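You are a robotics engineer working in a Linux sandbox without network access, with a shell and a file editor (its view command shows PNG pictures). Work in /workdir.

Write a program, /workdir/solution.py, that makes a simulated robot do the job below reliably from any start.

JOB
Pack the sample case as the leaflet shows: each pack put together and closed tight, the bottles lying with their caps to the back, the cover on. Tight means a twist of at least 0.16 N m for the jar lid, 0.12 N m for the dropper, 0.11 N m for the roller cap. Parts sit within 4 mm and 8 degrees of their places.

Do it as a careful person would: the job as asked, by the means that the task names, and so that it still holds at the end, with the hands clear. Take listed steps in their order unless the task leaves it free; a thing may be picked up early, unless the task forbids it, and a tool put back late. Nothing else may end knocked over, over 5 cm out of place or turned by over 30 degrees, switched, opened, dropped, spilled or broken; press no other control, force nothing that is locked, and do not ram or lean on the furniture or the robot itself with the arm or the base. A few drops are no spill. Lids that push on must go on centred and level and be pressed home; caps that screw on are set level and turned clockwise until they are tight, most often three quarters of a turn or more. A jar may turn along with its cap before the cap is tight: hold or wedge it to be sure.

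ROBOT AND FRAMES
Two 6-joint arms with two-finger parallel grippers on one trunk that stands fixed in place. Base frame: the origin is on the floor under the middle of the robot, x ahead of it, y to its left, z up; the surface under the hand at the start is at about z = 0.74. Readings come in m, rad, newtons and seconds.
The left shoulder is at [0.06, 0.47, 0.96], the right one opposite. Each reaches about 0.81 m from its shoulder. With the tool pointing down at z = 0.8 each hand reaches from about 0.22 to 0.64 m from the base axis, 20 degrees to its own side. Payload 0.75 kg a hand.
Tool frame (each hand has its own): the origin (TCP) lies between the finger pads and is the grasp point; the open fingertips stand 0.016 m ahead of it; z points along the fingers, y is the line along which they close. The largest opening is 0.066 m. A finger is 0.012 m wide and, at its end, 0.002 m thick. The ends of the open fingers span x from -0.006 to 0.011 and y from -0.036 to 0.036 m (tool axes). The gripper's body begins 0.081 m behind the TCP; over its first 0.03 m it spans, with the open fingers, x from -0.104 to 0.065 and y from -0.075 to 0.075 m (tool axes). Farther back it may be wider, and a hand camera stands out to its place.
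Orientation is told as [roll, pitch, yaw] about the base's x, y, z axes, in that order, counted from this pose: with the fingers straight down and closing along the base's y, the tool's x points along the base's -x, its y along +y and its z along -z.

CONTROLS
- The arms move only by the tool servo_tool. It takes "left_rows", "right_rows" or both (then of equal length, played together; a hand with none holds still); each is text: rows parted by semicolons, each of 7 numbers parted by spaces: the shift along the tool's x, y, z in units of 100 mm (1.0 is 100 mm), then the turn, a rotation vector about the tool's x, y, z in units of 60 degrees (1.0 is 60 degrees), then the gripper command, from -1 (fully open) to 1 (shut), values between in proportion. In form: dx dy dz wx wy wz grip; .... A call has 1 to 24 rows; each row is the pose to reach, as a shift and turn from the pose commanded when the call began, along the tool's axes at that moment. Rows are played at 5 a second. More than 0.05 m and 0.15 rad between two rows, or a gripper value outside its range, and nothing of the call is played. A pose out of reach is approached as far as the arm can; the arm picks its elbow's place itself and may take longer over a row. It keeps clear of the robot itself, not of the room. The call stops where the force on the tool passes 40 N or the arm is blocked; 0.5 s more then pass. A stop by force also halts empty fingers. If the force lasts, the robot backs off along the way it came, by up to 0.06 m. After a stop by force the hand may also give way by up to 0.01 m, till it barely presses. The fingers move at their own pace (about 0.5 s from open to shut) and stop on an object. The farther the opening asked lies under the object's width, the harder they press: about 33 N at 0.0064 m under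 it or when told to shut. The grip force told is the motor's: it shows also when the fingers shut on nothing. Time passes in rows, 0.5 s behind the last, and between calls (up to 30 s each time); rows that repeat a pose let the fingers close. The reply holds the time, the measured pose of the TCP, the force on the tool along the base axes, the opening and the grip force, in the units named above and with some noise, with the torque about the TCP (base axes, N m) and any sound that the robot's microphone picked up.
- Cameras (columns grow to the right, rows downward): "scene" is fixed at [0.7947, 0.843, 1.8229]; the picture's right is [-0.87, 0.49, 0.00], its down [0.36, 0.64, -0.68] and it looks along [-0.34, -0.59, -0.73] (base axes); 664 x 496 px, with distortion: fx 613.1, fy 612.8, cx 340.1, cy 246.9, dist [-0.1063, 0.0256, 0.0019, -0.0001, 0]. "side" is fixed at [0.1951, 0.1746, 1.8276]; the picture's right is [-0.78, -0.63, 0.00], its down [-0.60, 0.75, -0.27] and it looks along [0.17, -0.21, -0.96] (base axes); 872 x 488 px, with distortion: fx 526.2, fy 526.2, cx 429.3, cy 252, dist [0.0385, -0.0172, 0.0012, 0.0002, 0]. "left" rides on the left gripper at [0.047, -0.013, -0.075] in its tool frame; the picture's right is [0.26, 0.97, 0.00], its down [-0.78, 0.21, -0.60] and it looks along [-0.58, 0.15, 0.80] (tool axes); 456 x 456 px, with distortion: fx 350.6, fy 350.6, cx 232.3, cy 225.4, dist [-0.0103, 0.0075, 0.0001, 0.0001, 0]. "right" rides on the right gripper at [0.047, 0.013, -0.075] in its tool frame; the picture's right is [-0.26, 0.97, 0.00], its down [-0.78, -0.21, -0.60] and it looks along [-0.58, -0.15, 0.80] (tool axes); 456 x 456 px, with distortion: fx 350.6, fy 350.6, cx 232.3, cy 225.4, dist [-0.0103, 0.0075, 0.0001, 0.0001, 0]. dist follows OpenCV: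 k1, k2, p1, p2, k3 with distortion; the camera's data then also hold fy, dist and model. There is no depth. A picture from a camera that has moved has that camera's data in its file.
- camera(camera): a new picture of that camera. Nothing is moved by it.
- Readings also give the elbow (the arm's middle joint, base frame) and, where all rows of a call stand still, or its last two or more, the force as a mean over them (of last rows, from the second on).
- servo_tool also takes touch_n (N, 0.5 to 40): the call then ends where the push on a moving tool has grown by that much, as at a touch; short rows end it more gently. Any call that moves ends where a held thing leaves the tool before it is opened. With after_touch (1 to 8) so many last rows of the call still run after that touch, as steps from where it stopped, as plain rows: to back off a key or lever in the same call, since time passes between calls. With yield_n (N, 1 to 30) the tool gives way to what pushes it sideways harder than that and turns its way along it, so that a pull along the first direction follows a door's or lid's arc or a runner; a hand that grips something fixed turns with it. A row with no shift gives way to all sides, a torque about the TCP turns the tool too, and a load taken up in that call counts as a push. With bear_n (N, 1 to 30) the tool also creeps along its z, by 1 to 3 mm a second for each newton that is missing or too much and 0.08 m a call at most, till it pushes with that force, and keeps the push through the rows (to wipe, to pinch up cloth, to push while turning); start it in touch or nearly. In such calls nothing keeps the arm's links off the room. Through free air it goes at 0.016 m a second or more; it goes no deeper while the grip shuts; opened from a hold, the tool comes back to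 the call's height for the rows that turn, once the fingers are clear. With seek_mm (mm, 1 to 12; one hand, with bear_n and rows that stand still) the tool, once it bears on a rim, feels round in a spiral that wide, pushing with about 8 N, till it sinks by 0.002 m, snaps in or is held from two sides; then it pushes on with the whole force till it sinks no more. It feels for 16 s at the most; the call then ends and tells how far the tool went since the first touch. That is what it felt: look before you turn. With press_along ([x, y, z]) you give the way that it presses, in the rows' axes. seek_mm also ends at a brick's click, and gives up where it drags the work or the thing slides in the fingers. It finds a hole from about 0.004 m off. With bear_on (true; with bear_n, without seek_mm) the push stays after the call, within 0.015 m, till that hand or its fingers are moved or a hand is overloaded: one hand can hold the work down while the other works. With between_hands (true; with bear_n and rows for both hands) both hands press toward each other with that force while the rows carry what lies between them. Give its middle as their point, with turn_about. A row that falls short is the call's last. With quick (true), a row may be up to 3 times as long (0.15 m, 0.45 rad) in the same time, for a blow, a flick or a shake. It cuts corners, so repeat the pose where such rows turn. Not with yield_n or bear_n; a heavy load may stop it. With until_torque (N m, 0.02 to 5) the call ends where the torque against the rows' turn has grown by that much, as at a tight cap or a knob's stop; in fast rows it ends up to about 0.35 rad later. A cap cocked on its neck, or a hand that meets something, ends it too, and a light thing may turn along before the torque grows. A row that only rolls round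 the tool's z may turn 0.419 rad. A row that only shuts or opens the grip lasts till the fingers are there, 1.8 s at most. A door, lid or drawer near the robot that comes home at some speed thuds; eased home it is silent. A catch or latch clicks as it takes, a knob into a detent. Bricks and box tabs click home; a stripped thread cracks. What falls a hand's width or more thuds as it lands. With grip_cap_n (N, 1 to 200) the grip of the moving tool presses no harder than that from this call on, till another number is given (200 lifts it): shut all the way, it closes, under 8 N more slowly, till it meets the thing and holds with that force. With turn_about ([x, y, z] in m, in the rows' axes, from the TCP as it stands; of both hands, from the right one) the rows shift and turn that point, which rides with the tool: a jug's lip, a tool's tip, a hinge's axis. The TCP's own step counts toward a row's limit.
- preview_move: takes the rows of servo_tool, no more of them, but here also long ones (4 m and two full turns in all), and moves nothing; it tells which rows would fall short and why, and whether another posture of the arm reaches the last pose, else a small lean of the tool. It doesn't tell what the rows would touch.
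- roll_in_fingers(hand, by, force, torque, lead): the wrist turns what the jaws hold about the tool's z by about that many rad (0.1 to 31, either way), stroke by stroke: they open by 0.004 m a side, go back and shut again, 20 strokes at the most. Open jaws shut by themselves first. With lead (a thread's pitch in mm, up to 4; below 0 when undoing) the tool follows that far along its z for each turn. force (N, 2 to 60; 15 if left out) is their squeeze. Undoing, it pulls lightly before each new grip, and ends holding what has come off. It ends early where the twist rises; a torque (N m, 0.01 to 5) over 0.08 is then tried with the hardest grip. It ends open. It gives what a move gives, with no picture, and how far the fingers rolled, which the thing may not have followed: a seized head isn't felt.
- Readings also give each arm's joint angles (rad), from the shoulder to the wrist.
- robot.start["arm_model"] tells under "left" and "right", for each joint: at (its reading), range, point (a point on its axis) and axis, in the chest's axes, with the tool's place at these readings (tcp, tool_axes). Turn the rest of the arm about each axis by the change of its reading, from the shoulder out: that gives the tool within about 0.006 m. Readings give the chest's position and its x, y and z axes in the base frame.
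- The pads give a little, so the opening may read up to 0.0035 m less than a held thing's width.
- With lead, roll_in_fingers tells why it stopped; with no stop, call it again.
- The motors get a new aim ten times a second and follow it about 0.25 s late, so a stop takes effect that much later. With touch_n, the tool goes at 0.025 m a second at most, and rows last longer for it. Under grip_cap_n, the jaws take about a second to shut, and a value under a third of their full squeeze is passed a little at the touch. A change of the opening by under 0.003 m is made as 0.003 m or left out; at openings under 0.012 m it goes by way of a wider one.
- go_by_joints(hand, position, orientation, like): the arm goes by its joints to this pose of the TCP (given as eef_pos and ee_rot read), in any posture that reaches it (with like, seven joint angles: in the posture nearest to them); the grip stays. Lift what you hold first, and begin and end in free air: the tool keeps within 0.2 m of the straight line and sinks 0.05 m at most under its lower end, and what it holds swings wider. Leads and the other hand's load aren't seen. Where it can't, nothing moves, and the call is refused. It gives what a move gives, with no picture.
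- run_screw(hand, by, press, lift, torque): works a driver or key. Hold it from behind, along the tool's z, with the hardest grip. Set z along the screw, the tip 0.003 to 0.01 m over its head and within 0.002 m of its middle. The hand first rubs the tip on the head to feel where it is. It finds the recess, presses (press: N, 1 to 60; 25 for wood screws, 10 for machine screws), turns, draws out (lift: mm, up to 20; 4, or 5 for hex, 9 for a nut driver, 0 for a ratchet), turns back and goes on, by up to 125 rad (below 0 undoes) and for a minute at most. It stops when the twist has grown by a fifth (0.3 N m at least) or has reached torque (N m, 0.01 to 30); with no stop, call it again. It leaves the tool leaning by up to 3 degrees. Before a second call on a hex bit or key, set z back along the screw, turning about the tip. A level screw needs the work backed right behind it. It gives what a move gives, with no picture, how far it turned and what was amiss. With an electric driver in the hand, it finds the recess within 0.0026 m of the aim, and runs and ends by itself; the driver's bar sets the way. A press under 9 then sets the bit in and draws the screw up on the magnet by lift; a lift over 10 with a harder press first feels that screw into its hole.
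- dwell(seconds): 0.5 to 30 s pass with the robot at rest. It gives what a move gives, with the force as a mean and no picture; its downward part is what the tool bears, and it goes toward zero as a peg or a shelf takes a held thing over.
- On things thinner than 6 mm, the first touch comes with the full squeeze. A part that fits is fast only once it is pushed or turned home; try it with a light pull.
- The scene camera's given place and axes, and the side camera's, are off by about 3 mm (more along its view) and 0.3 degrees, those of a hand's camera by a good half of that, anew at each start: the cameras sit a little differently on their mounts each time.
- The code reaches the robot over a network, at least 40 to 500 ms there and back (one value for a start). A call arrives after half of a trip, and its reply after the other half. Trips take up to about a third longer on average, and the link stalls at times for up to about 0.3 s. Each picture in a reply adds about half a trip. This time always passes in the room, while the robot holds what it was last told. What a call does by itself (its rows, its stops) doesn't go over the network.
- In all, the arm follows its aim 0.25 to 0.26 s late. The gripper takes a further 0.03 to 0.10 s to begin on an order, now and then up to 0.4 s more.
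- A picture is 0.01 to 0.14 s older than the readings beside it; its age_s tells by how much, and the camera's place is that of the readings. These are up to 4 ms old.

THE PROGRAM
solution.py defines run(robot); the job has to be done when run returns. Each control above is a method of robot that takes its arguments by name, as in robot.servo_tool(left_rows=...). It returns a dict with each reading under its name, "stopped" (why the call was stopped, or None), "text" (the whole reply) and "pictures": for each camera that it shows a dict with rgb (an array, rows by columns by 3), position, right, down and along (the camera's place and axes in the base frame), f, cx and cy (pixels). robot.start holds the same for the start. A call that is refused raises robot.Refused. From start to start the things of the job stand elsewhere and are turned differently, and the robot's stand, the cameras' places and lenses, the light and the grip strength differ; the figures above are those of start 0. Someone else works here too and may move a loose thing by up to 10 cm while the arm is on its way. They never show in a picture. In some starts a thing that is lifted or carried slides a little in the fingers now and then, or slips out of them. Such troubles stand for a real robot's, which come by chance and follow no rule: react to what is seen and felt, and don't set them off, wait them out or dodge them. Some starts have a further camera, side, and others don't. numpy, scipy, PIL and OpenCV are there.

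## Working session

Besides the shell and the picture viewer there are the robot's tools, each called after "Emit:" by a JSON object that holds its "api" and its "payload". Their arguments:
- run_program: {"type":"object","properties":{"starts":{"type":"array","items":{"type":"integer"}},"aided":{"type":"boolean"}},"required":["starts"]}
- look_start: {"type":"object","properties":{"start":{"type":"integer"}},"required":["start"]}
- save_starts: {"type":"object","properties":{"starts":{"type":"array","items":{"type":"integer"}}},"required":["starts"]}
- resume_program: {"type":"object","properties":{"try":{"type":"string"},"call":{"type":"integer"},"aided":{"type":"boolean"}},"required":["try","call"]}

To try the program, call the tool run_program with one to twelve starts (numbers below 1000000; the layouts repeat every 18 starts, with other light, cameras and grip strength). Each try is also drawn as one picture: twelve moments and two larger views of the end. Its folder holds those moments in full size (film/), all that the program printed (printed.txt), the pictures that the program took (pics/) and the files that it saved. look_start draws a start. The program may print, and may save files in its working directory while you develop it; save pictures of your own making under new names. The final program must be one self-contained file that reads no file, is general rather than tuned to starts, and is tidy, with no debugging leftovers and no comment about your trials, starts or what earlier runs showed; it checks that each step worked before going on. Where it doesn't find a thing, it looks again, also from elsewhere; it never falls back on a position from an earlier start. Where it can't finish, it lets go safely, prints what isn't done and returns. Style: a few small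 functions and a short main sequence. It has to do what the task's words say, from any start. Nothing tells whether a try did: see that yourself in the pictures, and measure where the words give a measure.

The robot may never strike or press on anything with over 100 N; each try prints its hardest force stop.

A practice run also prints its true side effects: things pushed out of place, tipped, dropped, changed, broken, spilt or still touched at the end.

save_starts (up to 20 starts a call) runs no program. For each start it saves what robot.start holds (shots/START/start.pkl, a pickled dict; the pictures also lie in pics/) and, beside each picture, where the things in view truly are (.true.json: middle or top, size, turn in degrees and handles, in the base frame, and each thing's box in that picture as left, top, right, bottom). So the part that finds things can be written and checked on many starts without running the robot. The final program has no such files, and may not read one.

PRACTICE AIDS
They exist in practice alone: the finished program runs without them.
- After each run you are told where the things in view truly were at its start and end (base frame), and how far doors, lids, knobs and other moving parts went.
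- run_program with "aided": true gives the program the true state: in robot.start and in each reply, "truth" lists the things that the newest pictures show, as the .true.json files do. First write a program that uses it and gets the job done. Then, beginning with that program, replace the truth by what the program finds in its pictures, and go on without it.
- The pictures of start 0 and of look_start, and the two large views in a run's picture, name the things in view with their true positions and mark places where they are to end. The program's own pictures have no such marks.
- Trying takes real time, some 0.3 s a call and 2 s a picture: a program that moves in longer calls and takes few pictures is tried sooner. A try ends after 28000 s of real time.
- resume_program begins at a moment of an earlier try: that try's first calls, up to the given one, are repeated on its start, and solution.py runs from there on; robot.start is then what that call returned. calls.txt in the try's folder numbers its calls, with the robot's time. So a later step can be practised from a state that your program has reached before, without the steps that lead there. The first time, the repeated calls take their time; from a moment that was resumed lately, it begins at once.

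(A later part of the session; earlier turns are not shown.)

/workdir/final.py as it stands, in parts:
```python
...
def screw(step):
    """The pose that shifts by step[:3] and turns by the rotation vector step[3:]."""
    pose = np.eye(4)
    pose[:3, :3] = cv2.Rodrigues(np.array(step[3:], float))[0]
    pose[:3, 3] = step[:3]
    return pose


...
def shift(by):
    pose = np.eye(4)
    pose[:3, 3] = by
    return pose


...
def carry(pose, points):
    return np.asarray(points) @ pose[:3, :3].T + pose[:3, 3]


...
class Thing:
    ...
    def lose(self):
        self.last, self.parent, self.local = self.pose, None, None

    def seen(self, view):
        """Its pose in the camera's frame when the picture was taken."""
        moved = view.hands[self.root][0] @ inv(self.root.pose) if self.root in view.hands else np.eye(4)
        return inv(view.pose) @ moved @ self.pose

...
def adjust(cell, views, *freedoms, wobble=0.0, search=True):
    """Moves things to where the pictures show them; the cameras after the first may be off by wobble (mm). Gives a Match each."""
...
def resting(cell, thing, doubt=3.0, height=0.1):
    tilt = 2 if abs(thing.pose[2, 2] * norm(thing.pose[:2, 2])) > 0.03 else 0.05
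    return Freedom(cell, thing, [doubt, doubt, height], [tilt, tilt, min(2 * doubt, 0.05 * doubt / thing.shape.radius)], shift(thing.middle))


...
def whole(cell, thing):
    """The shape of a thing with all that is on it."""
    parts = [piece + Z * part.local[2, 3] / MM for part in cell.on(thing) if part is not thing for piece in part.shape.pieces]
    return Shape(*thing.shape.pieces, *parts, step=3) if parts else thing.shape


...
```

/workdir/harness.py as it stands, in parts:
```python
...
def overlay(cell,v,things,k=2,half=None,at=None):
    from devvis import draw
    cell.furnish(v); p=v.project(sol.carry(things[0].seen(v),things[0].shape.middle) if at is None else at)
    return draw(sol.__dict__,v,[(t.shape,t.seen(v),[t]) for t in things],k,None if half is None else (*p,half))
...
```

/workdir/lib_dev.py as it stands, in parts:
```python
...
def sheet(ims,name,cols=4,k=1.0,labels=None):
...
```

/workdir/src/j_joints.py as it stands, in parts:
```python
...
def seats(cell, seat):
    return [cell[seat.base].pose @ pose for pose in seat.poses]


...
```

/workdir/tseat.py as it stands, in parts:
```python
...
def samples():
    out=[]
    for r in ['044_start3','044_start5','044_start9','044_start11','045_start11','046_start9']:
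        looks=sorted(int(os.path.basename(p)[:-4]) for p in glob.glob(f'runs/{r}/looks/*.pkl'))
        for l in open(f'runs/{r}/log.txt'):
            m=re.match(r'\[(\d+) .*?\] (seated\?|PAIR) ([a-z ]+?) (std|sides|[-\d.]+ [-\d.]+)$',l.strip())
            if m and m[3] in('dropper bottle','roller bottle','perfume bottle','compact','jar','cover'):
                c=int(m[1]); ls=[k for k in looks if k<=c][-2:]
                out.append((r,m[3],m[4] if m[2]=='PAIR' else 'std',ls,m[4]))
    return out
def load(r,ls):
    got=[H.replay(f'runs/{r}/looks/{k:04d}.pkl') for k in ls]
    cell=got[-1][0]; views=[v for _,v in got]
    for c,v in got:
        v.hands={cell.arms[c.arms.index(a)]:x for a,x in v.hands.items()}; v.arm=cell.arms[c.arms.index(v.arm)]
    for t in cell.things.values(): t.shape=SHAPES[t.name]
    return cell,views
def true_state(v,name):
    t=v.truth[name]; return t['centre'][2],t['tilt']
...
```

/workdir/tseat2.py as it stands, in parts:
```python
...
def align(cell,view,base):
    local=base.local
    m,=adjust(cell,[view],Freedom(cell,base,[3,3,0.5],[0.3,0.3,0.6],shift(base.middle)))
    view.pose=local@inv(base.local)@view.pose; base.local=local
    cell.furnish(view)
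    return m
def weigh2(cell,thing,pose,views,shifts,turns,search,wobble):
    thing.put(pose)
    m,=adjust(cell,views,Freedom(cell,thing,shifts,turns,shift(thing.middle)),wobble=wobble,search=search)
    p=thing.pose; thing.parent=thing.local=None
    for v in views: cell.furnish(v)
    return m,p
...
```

View /workdir/view/a.png

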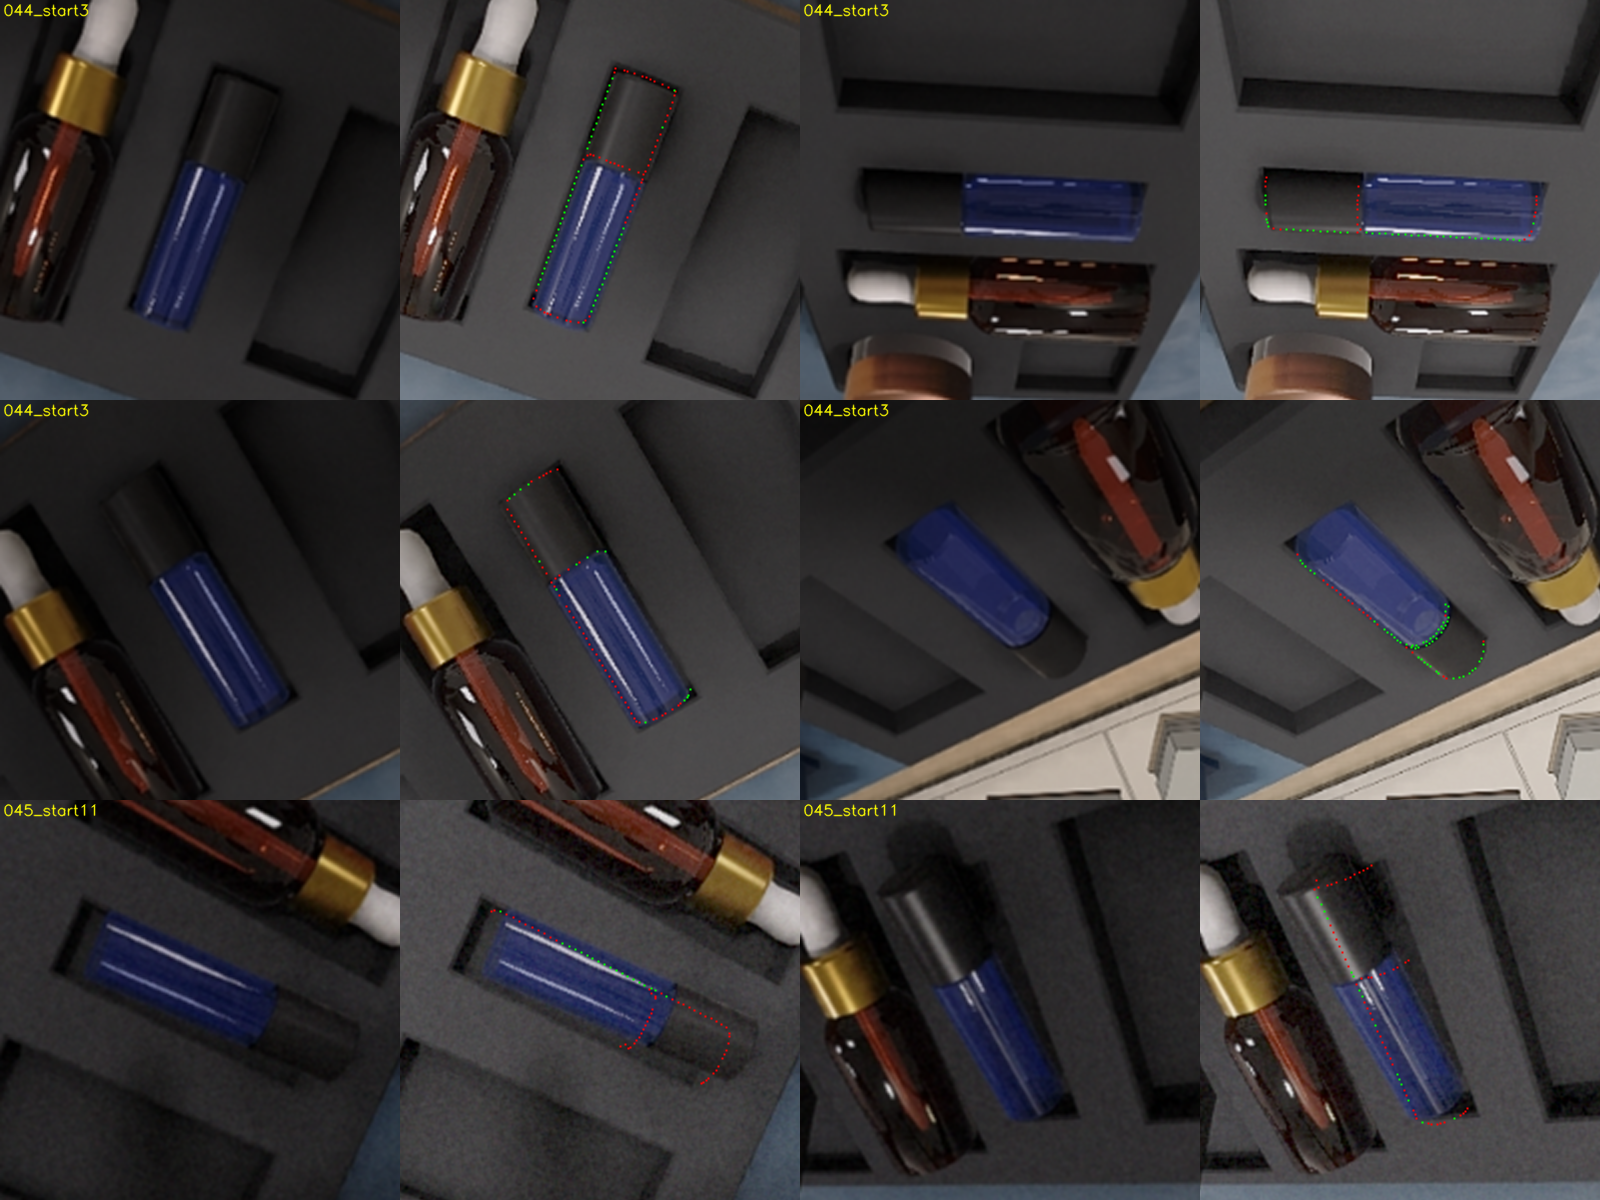

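```bash
cd /workdir; cat > tseat4.py <<'EOF'
from tseat2 import *
import sys
def family(cell,thing,seat):
    shape=whole(cell,thing); pose=seats(cell,seat)[0]; middle=carry(pose,shape.middle); out=[]
    for way in (X,-X,Y,-Y):
        way=cell['case'].pose[:3,:3]@way
        length=np.ptp(carry(pose,shape.corners)@way)
        out.append((0,shift(way*1.2*MM)@pose))
        if length>0.035:
            for s in (4.5,8,12):
                out.append((s,screw([*middle+way*s*MM+Z*seat.entry*0.48,*np.cross(way,Z)*seat.entry/length])@shift(-middle)@pose))
    return out
ALIGN=int(sys.argv[1]); WOB=float(sys.argv[2])
for s in samples():
    if s[1] in('cover',): continue
    cell,views=load(s[0],s[3]); thing=cell[s[1]]; seat=SEATS[s[1]]; case=cell['case']
    if thing.known: thing.lose()
    shape=whole(cell,thing)
    if ALIGN: al=[align(cell,v,case) for v in views]
    else: adjust(cell, views, resting(cell, case, 4), wobble=1)
    pose=seats(cell,seat)[0]; middle=carry(pose,shape.middle)
    res=[]
    for k,p0 in family(cell,thing,seat):
        m,p=weigh2(cell,thing,p0,views,[1,1,0.5 if k else .2],[1.5,1.5,1.5] if k else [.3,.3,1],False,WOB)
        d=(carry(p,shape.middle)-middle)*1000
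        res.append((round(m.evidence,1),round(m.share,2),k,d.round(1).tolist()))
    seated=max(r for r in res if not r[2]); per=max(r for r in res if r[2])
    z,t=true_state(views[-1],s[1])
    print(s[0][:3]+s[0][9:],s[1][:4],s[2],'PERCH' if z>.7795 else 'in   ','seat',seated,'perch',per,'  diff',round(per[0]-seated[0],1))
EOF
(timeout 500 python3 -u tseat4.py 1 0 > /tmp/o1.txt &  timeout 500 python3 -u tseat4.py 0 1 > /tmp/o2.txt; wait); cat /tmp/o1.txt | sed 's/np.float64//g; s/[()]//g' | sort -k2,2 -k4,4 -s; echo;  cat /tmp/o2.txt | sed 's/np.float64//g; s/[()]//g' | sort -k2,2 -k4,4 -s | awk '{print $2,$4,$6,$NF}' | tr '\n' '|'
```

```text
04511 comp std PERCH seat 2.1, 0.22, 0, [1.6, 1.2, 0.1] perch 8.3, 0.54, 4.5, [4.6, 0.8, 5.1]   diff 6.2
04511 comp std PERCH seat 6.1, 0.42, 0, [3.8, -0.2, 0.0] perch 9.6, 0.62, 8, [6.1, 1.0, 4.1]   diff 3.5
04511 comp sides PERCH seat 0.5, 0.13, 0, [-1.1, -1.7, 0.0] perch 8.8, 0.57, 4.5, [5.5, 1.1, 5.7]   diff 8.3
04511 comp sides PERCH seat 1.7, 0.19, 0, [0.3, -2.2, -0.0] perch 10.1, 0.6, 8, [5.7, 0.9, 5.6]   diff 8.4
0469 comp std PERCH seat 4.6, 0.35, 0, [-0.6, -0.7, -0.0] perch 8.9, 0.57, 4.5, [-0.3, -3.9, 4.7]   diff 4.3
0469 comp std PERCH seat 4.0, 0.31, 0, [1.1, -1.1, -0.0] perch 13.1, 0.76, 4.5, [-0.1, -2.5, 4.9]   diff 9.1
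0469 comp sides PERCH seat 4.0, 0.32, 0, [-0.2, -1.5, 0.1] perch 7.7, 0.5, 4.5, [-0.1, -3.6, 4.8]   diff 3.7
0469 comp sides PERCH seat 1.9, 0.2, 0, [1.1, 0.2, -0.1] perch 9.6, 0.6, 4.5, [-0.3, -3.4, 5.3]   diff 7.7
0445 comp std in    seat 11.1, 0.69, 0, [-0.1, 0.1, 0.1] perch 6.4, 0.45, 4.5, [-2.4, 0.5, 3.8]   diff -4.7
04411 comp std in    seat 8.7, 0.56, 0, [-0.1, 0.4, 0.1] perch 4.4, 0.33, 4.5, [-0.2, 2.3, 4.0]   diff -4.3
0469 drop std PERCH seat 1.2, 0.18, 0, [-1.9, -1.1, -0.0] perch 2.1, 0.21, 4.5, [-5.3, -0.1, 7.3]   diff 0.9
0469 drop std PERCH seat 1.6, 0.21, 0, [-2.5, -0.5, 0.2] perch 3.5, 0.31, 4.5, [-5.3, 0.4, 6.1]   diff 1.9
0469 drop sides PERCH seat 1.4, 0.2, 0, [-1.8, -0.3, 0.0] perch 2.4, 0.24, 4.5, [-5.0, 1.0, 5.6]   diff 1.0
0469 drop sides PERCH seat 2.2, 0.24, 0, [-1.6, 0.3, 0.0] perch 3.0, 0.28, 8, [-5.8, -0.3, 4.9]   diff 0.8
0443 drop std in    seat 4.7, 0.39, 0, [-0.9, -1.2, 0.0] perch 0.8, 0.15, 8, [-7.8, 0.5, 7.3]   diff -3.9
0445 drop std in    seat 5.9, 0.47, 0, [-1.0, 0.7, 0.1] perch 2.6, 0.25, 4.5, [-3.3, -0.4, 6.3]   diff -3.3
0449 drop std in    seat 5.1, 0.41, 0, [-1.8, 0.8, 0.1] perch 0.7, 0.14, 4.5, [-3.0, -0.6, 6.5]   diff -4.4
04411 drop std in    seat 4.5, 0.38, 0, [-1.3, -1.0, 0.1] perch 2.2, 0.22, 4.5, [-3.9, 1.6, 7.1]   diff -2.3
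04511 drop std in    seat 3.4, 0.31, 0, [2.7, 1.4, 0.1] perch 1.3, 0.18, 4.5, [2.9, 1.2, 6.3]   diff -2.1
04511 drop std in    seat 4.4, 0.38, 0, [2.3, 1.9, 0.2] perch 3.2, 0.29, 4.5, [3.5, 1.1, 6.7]   diff -1.2
04511 drop sides in    seat 2.7, 0.28, 0, [2.6, 1.6, 0.3] perch 2.6, 0.26, 4.5, [3.1, 1.3, 6.2]   diff -0.1
04511 drop sides in    seat 3.9, 0.37, 0, [2.4, 1.8, 0.3] perch 2.6, 0.26, 4.5, [3.2, 0.6, 5.1]   diff -1.3
0443 jar std in    seat 7.0, 0.42, 0, [1.7, 0.2, 0.1] perch 4.3, 0.29, 4.5, [4.3, 0.5, 6.8]   diff -2.7
0443 jar std in    seat 10.2, 0.7, 0, [-0.8, -0.3, 0.1] perch 3.6, 0.3, 4.5, [-0.7, 3.8, 6.8]   diff -6.6
0445 jar std in    seat 9.7, 0.54, 0, [0.0, 0.5, 0.1] perch 4.7, 0.31, 4.5, [0.1, 4.1, 6.6]   diff -5.0
0445 jar std in    seat 10.4, 0.69, 0, [-0.6, 0.9, 0.1] perch 2.8, 0.27, 4.5, [-0.4, -3.7, 6.7]   diff -7.6
0449 jar std in    seat 7.0, 0.42, 0, [1.4, 0.4, -0.0] perch 3.4, 0.25, 4.5, [3.9, 0.7, 6.5]   diff -3.6
0449 jar std in    seat 8.5, 0.63, 0, [0.1, 1.0, 0.1] perch 2.7, 0.27, 4.5, [0.4, 5.0, 6.5]   diff -5.8
04411 jar std in    seat 8.3, 0.48, 0, [-0.5, -0.0, 0.1] perch 4.3, 0.28, 4.5, [-0.5, 3.8, 6.7]   diff -4.0
04411 jar std in    seat 8.9, 0.69, 0, [-0.6, 0.0, 0.0] perch 4.3, 0.37, 4.5, [-0.0, -4.5, 6.3]   diff -4.6
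04511 perf std PERCH seat 3.5, 0.31, 0, [3.4, 0.6, -0.0] perch 9.4, 0.67, 8, [4.8, 1.1, 5.1]   diff 5.9
04511 perf std PERCH seat 3.0, 0.29, 0, [2.1, 1.9, 0.1] perch 7.2, 0.53, 4.5, [3.3, 0.9, 6.7]   diff 4.2
04511 perf sides PERCH seat 0.6, 0.14, 0, [3.4, -0.1, -0.1] perch 9.3, 0.64, 4.5, [4.4, -0.0, 6.1]   diff 8.7
04511 perf sides PERCH seat 0.6, 0.14, 0, [3.0, -0.1, 0.2] perch 7.7, 0.56, 4.5, [4.8, 0.1, 6.0]   diff 7.1
0469 perf std PERCH seat 1.8, 0.21, 0, [0.5, -1.8, 0.1] perch 5.7, 0.42, 4.5, [0.4, 0.1, 6.3]   diff 3.9
0469 perf std PERCH seat 1.7, 0.21, 0, [0.3, -1.5, 0.2] perch 5.0, 0.38, 4.5, [-0.0, 2.0, 6.7]   diff 3.3
0469 perf sides PERCH seat 2.2, 0.23, 0, [1.4, -1.7, 0.1] perch 2.2, 0.23, 4.5, [3.5, 0.7, 6.7]   diff 0.0
0469 perf sides PERCH seat 2.5, 0.25, 0, [1.3, -1.6, 0.1] perch 4.1, 0.32, 4.5, [0.7, 1.8, 6.6]   diff 1.6
0445 perf std in    seat 7.3, 0.57, 0, [-1.4, 0.9, 0.0] perch 3.5, 0.3, 4.5, [-3.6, 0.6, 5.8]   diff -3.8
04411 perf std in    seat 6.2, 0.5, 0, [0.6, -1.0, 0.1] perch 3.9, 0.33, 4.5, [-0.5, 2.2, 5.4]   diff -2.3
04511 roll std PERCH seat 0.8, 0.17, 0, [0.8, -1.1, -0.0] perch 1.7, 0.21, 4.5, [3.9, -0.5, 5.2]   diff 0.9
04511 roll std PERCH seat 2.1, 0.26, 0, [2.4, 1.3, 0.1] perch 1.7, 0.21, 4.5, [4.0, -0.0, 5.0]   diff -0.4
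04511 roll sides PERCH seat 2.2, 0.28, 0, [3.4, 0.9, 0.0] perch 3.1, 0.31, 4.5, [4.3, -0.2, 5.1]   diff 0.9
04511 roll sides PERCH seat 2.3, 0.28, 0, [3.2, 0.5, 0.1] perch 3.7, 0.35, 4.5, [4.1, 0.3, 5.2]   diff 1.4
0443 roll std in    seat 3.7, 0.37, 0, [-1.1, 0.9, -0.2] perch 3.4, 0.34, 4.5, [-2.0, -0.7, 4.6]   diff -0.3
0443 roll std in    seat 4.5, 0.46, 0, [-0.4, 1.2, 0.1] perch 2.7, 0.3, 4.5, [-1.8, 0.6, 4.3]   diff -1.8
0445 roll std in    seat 3.8, 0.39, 0, [-1.6, 0.7, 0.1] perch 2.4, 0.27, 4.5, [-3.4, 0.4, 4.6]   diff -1.4
0449 roll std in    seat 3.9, 0.43, 0, [-0.2, 0.1, 0.1] perch 3.7, 0.34, 4.5, [-3.9, -1.5, 4.7]   diff -0.2
04411 roll std in    seat 3.6, 0.39, 0, [-0.8, 0.8, -0.0] perch 1.6, 0.21, 4.5, [-3.1, 0.4, 4.5]   diff -2.0
0469 roll std in    seat 3.6, 0.36, 0, [-2.1, 0.4, 0.1] perch 2.7, 0.29, 4.5, [-2.9, -0.2, 4.7]   diff -0.9
0469 roll std in    seat 3.5, 0.38, 0, [-1.8, -0.7, -0.0] perch 2.3, 0.27, 4.5, [-2.9, 0.5, 4.5]   diff -1.2
0469 roll sides in    seat 3.4, 0.39, 0, [-1.2, -1.0, -0.0] perch 1.1, 0.18, 4.5, [-3.0, 0.2, 4.3]   diff -2.3
0469 roll sides in    seat 2.6, 0.31, 0, [-1.8, -1.2, -0.1] perch 2.0, 0.24, 4.5, [-2.7, 0.5, 4.8]   diff -0.6

comp PERCH 3.3, 8.2|comp PERCH 4.6, 7.6|comp PERCH 1.1, 8.0|comp PERCH 2.4, 9.5|comp PERCH 5.3, 6.4|comp PERCH 4.8, 2.7|comp PERCH 4.7, 9.0|comp PERCH 3.5, 9.1|comp in 12.5, -4.5|comp in 9.3, -3.9|drop PERCH 1.1, 1.1|drop PERCH 2.1, 1.8|drop PERCH 2.0, 0.7|drop PERCH 2.8, 0.7|drop in 4.6, -3.2|drop in 5.9, -3.4|drop in 5.4, -3.4|drop in 4.7, -2.5|drop in 3.7, -1.7|drop in 5.3, -2.0|drop in 3.7, -0.9|drop in 4.1, -0.2|jar in 8.4, -3.3|jar in 10.7, -6.3|jar in 10.8, -5.5|jar in 10.9, -7.8|jar in 8.1, -4.4|jar in 9.0, -5.5|jar in 9.7, -5.1|jar in 9.1, -4.9|perf PERCH 2.3, 7.7|perf PERCH 4.5, 3.9|perf PERCH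 1.3, 8.2|perf PERCH 1.1, 6.8|perf PERCH 1.8, 1.6|perf PERCH 1.8, 4.1|perf PERCH 3.0, 1.9|perf PERCH 3.5, 1.7|perf in 7.6, -4.0|perf in 8.8, -5.8|roll PERCH 0.8, 1.2|roll PERCH 1.9, 0.7|roll PERCH 0.9, 3.0|roll PERCH 2.8, 0.4|roll in 3.5, -0.2|roll in 4.6, -0.3|roll in 4.3, -0.5|roll in 4.8, -1.2|roll in 3.1, -2.1|roll in 4.0, -0.7|roll in 3.1, -1.0|roll in 3.7, -0.8|roll in 2.5, 0.3|
```

```bash
cd /workdir; sed -n '1,/^ALIGN/p' tseat4.py | grep -v ^ALIGN > tfam.py; cat > tseat3.py <<'EOF'
from tfam import *
S=samples()
pick=[s for s in S if s[1]=='roller bottle' and s[0]=='045_start11'][:2]+[s for s in S if s[1]=='roller bottle' and s[0]=='044_start9'][:1]
ims=[];labs=[]
for s in pick:
    cell,views=load(s[0],s[3]); thing=cell[s[1]]; seat=SEATS[s[1]]; case=cell['case']
    if thing.known: thing.lose()
    for v in views: align(cell,v,case)
    res=[]
    for k,p0 in family(cell,thing,seat):
        m,p=weigh2(cell,thing,p0,views,[1,1,0.5 if k else .2],[1.5,1.5,1.5] if k else [.3,.3,1],False,0)
        res.append((m.evidence,k,p,m))
    for r in (max((r for r in res if not r[1]),key=lambda r:r[0]),max((r for r in res if r[1]),key=lambda r:r[0])):
      thing.put(r[2],case)
      for v in views:
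        ims.append(H.overlay(cell,v,cell.on(thing),2,100,at=carry(thing.seen(v),whole(cell,thing).middle))); labs.append(f'{r[1]} {r[0]:.1f} {r[3].count:.0f}')
sheet(ims,'a',4,1,labs)
EOF
python3 tseat3.py; grep -n "def outline" -A28 src/a_geom.py
```

```text
149:    def outline(self, eye, creases=True):
150-        """Points and tangents of the silhouettes and creases that show from eye."""
151-        front = np.einsum('nkj,nj->nk', self.faces, eye - self.points) > 0
152-        shown = np.flatnonzero((front[:, 0] != front[:, 1]) | (creases & self.sharp & front[:, 0]))
153-        shown = shown if self.clear else shown[~self.hides(self.points[shown], eye, -0.2 * MM)]
154-        return self.points[shown], self.tangents[shown]
```

View /workdir/view/a.png

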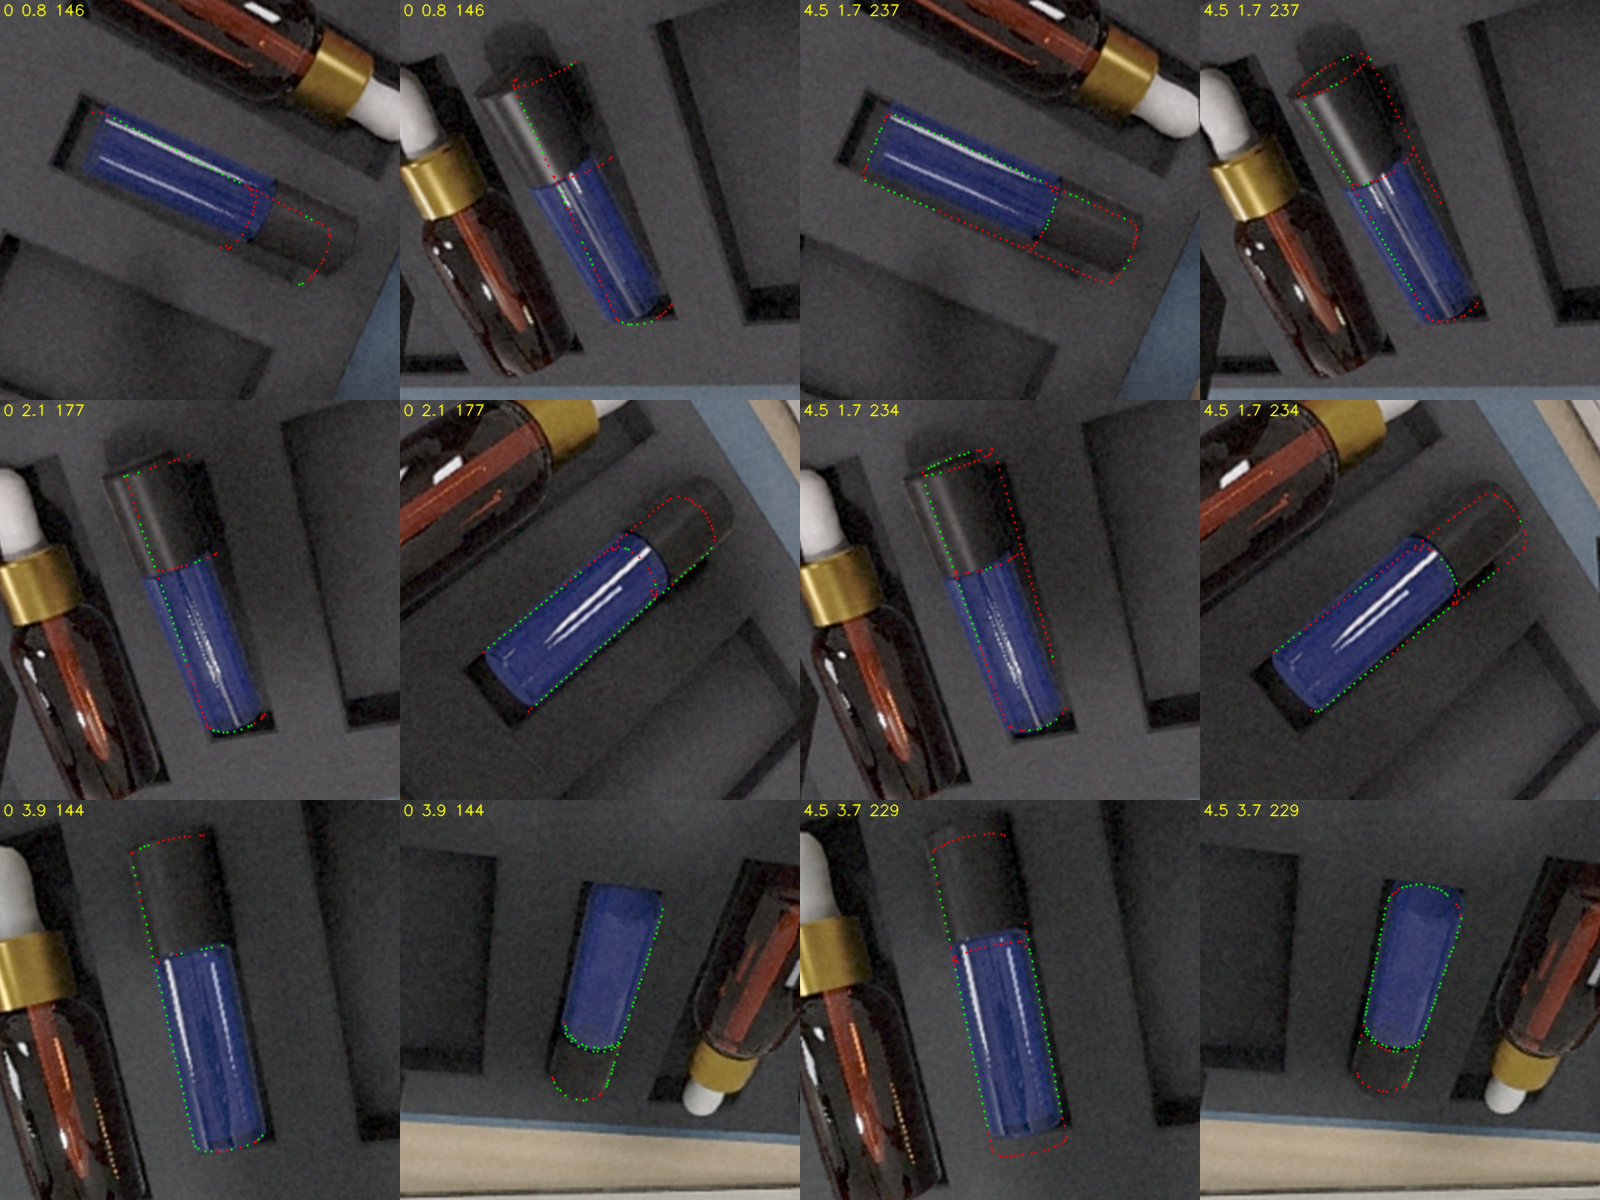

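```bash
cd /workdir; cat > tseat5.py <<'EOF'
from tseat2 import *
import sys
def family(cell,thing,seat):
    shape=whole(cell,thing); pose=seats(cell,seat)[0]; middle=carry(pose,shape.middle); out=[(0,pose)]
    for way in (X,-X,Y,-Y):
        way=cell['case'].pose[:3,:3]@way
        length=np.ptp(carry(pose,shape.corners)@way)
        if length>0.035:
            for s in (6,):
                out.append((s,screw([*middle+way*s*MM+Z*seat.entry*0.46,*np.cross(way,Z)*seat.entry*.92/length])@shift(-middle)@pose))
    return out
ALIGN=int(sys.argv[1]); WOB=float(sys.argv[2])
S=[s for s in samples() if s[1] not in('cover','jar')]
S4=[(a[0],a[1],'four',a[3]+b[3]) for a,b in zip(S,S[1:]) if a[:2]==b[:2]]
for s in S+S4:
    if s[1] not in('roller bottle','dropper bottle') and s[2]!='std': continue
    cell,views=load(s[0],s[3]); thing=cell[s[1]]; seat=SEATS[s[1]]; case=cell['case']
    if thing.known: thing.lose()
    shape=whole(cell,thing)
    if ALIGN: al=[align(cell,v,case) for v in views]
    else: adjust(cell, views, resting(cell, case, 4), wobble=1)
    pose=seats(cell,seat)[0]; middle=carry(pose,shape.middle)
    res=[]
    for k,p0 in family(cell,thing,seat):
        m,p=weigh2(cell,thing,p0,views,[1.6,1.6,0.3] if k else [1.1,1.1,.2],[1,1,2.2] if k else [.3,.3,1],True,WOB)
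        d=(carry(p,shape.middle)-middle)*1000
        res.append((round(m.evidence,1),round(m.share,2),k,d.round(1).tolist()))
    seated=max(r for r in res if not r[2]); per=max(r for r in res if r[2])
    z,t=true_state(views[-1],s[1])
    print(s[0][:3]+s[0][9:],s[1][:4],s[2],'PERCH' if z>.7795 else 'in   ','seat',seated,'perch',per,'  diff',round(per[0]-seated[0],1))
EOF
time (timeout 550 python3 -u tseat5.py 1 0 > /tmp/o1.txt &  timeout 550 python3 -u tseat5.py 0 1 > /tmp/o2.txt; wait); cat /tmp/o1.txt | sed 's/np.float64//g; s/[()]//g' | sort -k2,2 -k4,4 -s; echo;  cat /tmp/o2.txt | sed 's/np.float64//g; s/[()]//g' | sort -k2,2 -k4,4 -s | awk '{print $2,$4,$6,$NF}' | tr '\n' '|'
```

```text
04511 comp std PERCH seat 2.1, 0.21, 0, [1.5, 1.3, 0.1] perch 8.0, 0.53, 6, [5.2, 1.0, 4.4]   diff 5.9
04511 comp std PERCH seat 6.3, 0.43, 0, [3.9, -0.2, 0.0] perch 9.4, 0.61, 6, [5.9, 1.1, 4.0]   diff 3.1
0469 comp std PERCH seat 4.4, 0.34, 0, [-0.5, -0.7, -0.0] perch 8.5, 0.55, 6, [-0.3, -3.9, 4.3]   diff 4.1
0469 comp std PERCH seat 3.5, 0.29, 0, [0.0, -1.0, 0.1] perch 11.8, 0.71, 6, [-0.1, -2.4, 4.5]   diff 8.3
0445 comp std in    seat 10.9, 0.68, 0, [-0.1, 0.1, 0.1] perch 8.1, 0.53, 6, [-0.4, -1.0, 4.0]   diff -2.8
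04411 comp std in    seat 8.7, 0.55, 0, [-0.2, 0.4, 0.0] perch 7.3, 0.48, 6, [-0.1, -1.6, 4.1]   diff -1.4
0469 drop std PERCH seat 1.3, 0.19, 0, [-2.1, -0.9, -0.0] perch 3.2, 0.27, 6, [-6.2, 1.2, 5.9]   diff 1.9
0469 drop std PERCH seat 1.4, 0.19, 0, [-1.8, -1.4, 0.2] perch 3.9, 0.34, 6, [-5.2, 0.8, 5.9]   diff 2.5
0469 drop sides PERCH seat 0.8, 0.16, 0, [-2.7, -0.3, 0.0] perch 2.0, 0.22, 6, [-5.0, 0.7, 6.1]   diff 1.2
0469 drop sides PERCH seat 2.1, 0.23, 0, [-3.9, 0.3, 0.1] perch 2.2, 0.23, 6, [-5.3, 1.6, 6.3]   diff 0.1
0469 drop four PERCH seat 2.0, 0.19, 0, [-2.3, -1.1, 0.2] perch 3.5, 0.24, 6, [-5.8, 0.9, 5.9]   diff 1.5
0469 drop four PERCH seat 1.5, 0.17, 0, [-2.6, -0.4, 0.2] perch 4.3, 0.28, 6, [-5.2, 0.8, 5.7]   diff 2.8
0469 drop four PERCH seat 2.6, 0.22, 0, [-4.0, 0.1, 0.0] perch 3.0, 0.23, 6, [-5.2, 0.9, 5.7]   diff 0.4
0443 drop std in    seat 4.2, 0.36, 0, [-0.8, -1.5, -0.0] perch 1.1, 0.16, 6, [-2.0, -0.5, 6.1]   diff -3.1
0445 drop std in    seat 5.7, 0.45, 0, [-1.1, 1.0, 0.1] perch 2.4, 0.24, 6, [-3.3, -0.5, 6.3]   diff -3.3
0449 drop std in    seat 4.7, 0.41, 0, [-1.5, 0.8, 0.1] perch 2.8, 0.26, 6, [-3.3, 3.5, 6.3]   diff -1.9
04411 drop std in    seat 4.8, 0.4, 0, [-1.1, -1.0, 0.1] perch 1.5, 0.19, 6, [-3.0, 1.4, 6.5]   diff -3.3
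04511 drop std in    seat 3.4, 0.32, 0, [2.7, 1.5, 0.1] perch 2.4, 0.24, 6, [2.4, 3.4, 5.9]   diff -1.0
04511 drop std in    seat 4.2, 0.36, 0, [2.4, 1.8, 0.2] perch 3.0, 0.28, 6, [3.6, 1.2, 6.6]   diff -1.2
04511 drop sides in    seat 3.1, 0.3, 0, [2.7, 1.9, 0.3] perch 3.3, 0.3, 6, [3.3, 1.7, 5.6]   diff 0.2
04511 drop sides in    seat 3.6, 0.35, 0, [2.5, 1.7, 0.3] perch 2.4, 0.25, 6, [3.3, 0.5, 5.6]   diff -1.2
04511 drop four in    seat 5.9, 0.36, 0, [2.7, 1.8, 0.4] perch 4.0, 0.28, 6, [3.5, 1.7, 5.4]   diff -1.9
04511 drop four in    seat 5.5, 0.35, 0, [2.8, 1.9, 0.6] perch 5.2, 0.32, 6, [3.4, 1.6, 5.3]   diff -0.3
04511 drop four in    seat 4.8, 0.32, 0, [2.8, 1.8, 0.6] perch 3.5, 0.26, 6, [3.4, 3.0, 5.9]   diff -1.3
04511 perf std PERCH seat 3.5, 0.31, 0, [3.3, 0.6, -0.1] perch 8.6, 0.61, 6, [4.6, 1.1, 5.5]   diff 5.1
04511 perf std PERCH seat 2.4, 0.25, 0, [2.1, 1.9, 0.1] perch 6.1, 0.47, 6, [3.4, 1.0, 6.2]   diff 3.7
0469 perf std PERCH seat 1.4, 0.18, 0, [1.9, -3.1, 0.2] perch 5.3, 0.39, 6, [0.5, 0.7, 6.1]   diff 3.9
0469 perf std PERCH seat 1.6, 0.2, 0, [0.4, -1.5, 0.2] perch 3.8, 0.31, 6, [0.1, 1.8, 6.3]   diff 2.2
0445 perf std in    seat 7.4, 0.57, 0, [-1.4, 0.9, 0.0] perch 3.4, 0.3, 6, [-3.5, 0.9, 5.8]   diff -4.0
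04411 perf std in    seat 6.0, 0.48, 0, [0.4, -1.0, 0.1] perch 3.1, 0.28, 6, [-1.5, 1.1, 5.9]   diff -2.9
04511 roll std PERCH seat 0.7, 0.16, 0, [1.2, 2.4, 0.0] perch 3.6, 0.35, 6, [4.1, 2.9, 5.0]   diff 2.9
04511 roll std PERCH seat 2.2, 0.26, 0, [2.4, 1.2, 0.1] perch 2.6, 0.27, 6, [3.8, 1.8, 4.7]   diff 0.4
04511 roll sides PERCH seat 2.3, 0.28, 0, [3.4, 0.9, 0.0] perch 4.1, 0.38, 6, [4.1, 2.1, 4.8]   diff 1.8
04511 roll sides PERCH seat 2.2, 0.28, 0, [3.2, 0.5, 0.1] perch 3.8, 0.35, 6, [4.0, 1.5, 4.3]   diff 1.6
04511 roll four PERCH seat 1.3, 0.17, 0, [2.2, 1.9, 0.1] perch 5.2, 0.33, 6, [4.0, 2.6, 5.4]   diff 3.9
04511 roll four PERCH seat 3.0, 0.27, 0, [3.2, 1.0, 0.1] perch 4.8, 0.32, 6, [3.9, 2.0, 5.0]   diff 1.8
04511 roll four PERCH seat 3.0, 0.27, 0, [3.5, 0.8, 0.2] perch 6.0, 0.39, 6, [3.9, 2.1, 5.0]   diff 3.0
0443 roll std in    seat 2.8, 0.31, 0, [-1.2, -0.5, 0.1] perch 3.1, 0.33, 6, [-1.9, -0.8, 4.4]   diff 0.3
0443 roll std in    seat 4.3, 0.46, 0, [-0.5, 1.2, 0.1] perch 4.2, 0.39, 6, [-1.6, 0.5, 4.5]   diff -0.1
0445 roll std in    seat 3.7, 0.39, 0, [-1.3, 0.7, 0.1] perch 2.7, 0.29, 6, [-3.2, 0.5, 4.7]   diff -1.0
0449 roll std in    seat 3.7, 0.41, 0, [-0.1, 0.1, 0.1] perch 3.0, 0.31, 6, [-3.8, -1.8, 4.6]   diff -0.7
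04411 roll std in    seat 3.0, 0.34, 0, [-0.8, -0.4, -0.1] perch 2.0, 0.23, 6, [-2.3, 0.9, 4.8]   diff -1.0
0469 roll std in    seat 3.6, 0.37, 0, [-1.9, 0.8, 0.0] perch 2.7, 0.29, 6, [-2.9, -0.2, 4.6]   diff -0.9
0469 roll std in    seat 3.2, 0.37, 0, [-1.4, -0.7, -0.0] perch 2.3, 0.26, 6, [-2.1, 0.9, 4.7]   diff -0.9
0469 roll sides in    seat 3.6, 0.4, 0, [-1.5, -0.9, 0.0] perch 2.5, 0.27, 6, [-2.9, 1.1, 4.5]   diff -1.1
0469 roll sides in    seat 2.3, 0.29, 0, [-1.6, -1.2, -0.1] perch 2.4, 0.27, 6, [-2.0, 0.5, 4.6]   diff 0.1
0443 roll four in    seat 4.7, 0.36, 0, [-0.8, 1.0, -0.1] perch 4.8, 0.34, 6, [-1.8, 0.9, 4.5]   diff 0.1
0469 roll four in    seat 4.6, 0.36, 0, [-1.7, -0.2, -0.0] perch 3.7, 0.28, 6, [-2.8, 0.5, 4.7]   diff -0.9
0469 roll four in    seat 4.7, 0.38, 0, [-1.5, -0.8, -0.0] perch 2.7, 0.23, 6, [-2.8, 0.8, 4.5]   diff -2.0
0469 roll four in    seat 4.2, 0.34, 0, [-1.5, -1.0, 0.0] perch 2.5, 0.22, 6, [-2.5, 0.4, 4.5]   diff -1.7

comp PERCH 3.4, 8.2|comp PERCH 4.9, 7.0|comp PERCH 5.4, 5.7|comp PERCH 4.3, 8.7|comp in 12.5, -4.1|comp in 9.1, -1.3|drop PERCH 1.4, 1.8|drop PERCH 1.8, 2.1|drop PERCH 1.9, 0.6|drop PERCH 2.4, -0.2|drop PERCH 2.2, 2.5|drop PERCH 2.8, 2.2|drop PERCH 3.3, 0.4|drop in 4.5, -3.1|drop in 5.7, -3.1|drop in 5.0, -2.1|drop in 5.0, -2.9|drop in 3.7, -1.3|drop in 5.0, -1.6|drop in 2.1, 0.5|drop in 3.8, -0.6|drop in 6.3, -2.3|drop in 6.3, -1.1|drop in 4.9, -1.0|perf PERCH 2.9, 6.8|perf PERCH 4.4, 4.3|perf PERCH 1.3, 7.4|perf PERCH 2.6, 2.6|perf in 7.1, -3.4|perf in 8.8, -6.0|roll PERCH 0.5, 4.0|roll PERCH 1.8, 2.7|roll PERCH 2.9, 0.3|roll PERCH 2.8, 0.9|roll PERCH 1.4, 5.4|roll PERCH 2.9, 3.5|roll PERCH 4.4, 0.6|roll in 3.5, 0.0|roll in 3.6, -0.9|roll in 4.2, -0.2|roll in 4.2, 0.4|roll in 3.0, -1.4|roll in 4.2, -1.1|roll in 3.3, -1.3|roll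 in 3.6, -0.6|roll in 2.7, -0.1|roll in 5.1, -0.5|roll in 4.1, -0.9|roll in 5.0, -1.5|roll in 4.4, -0.6|
real	0m33.529s
user	1m2.133s
sys	0m0.279s
```

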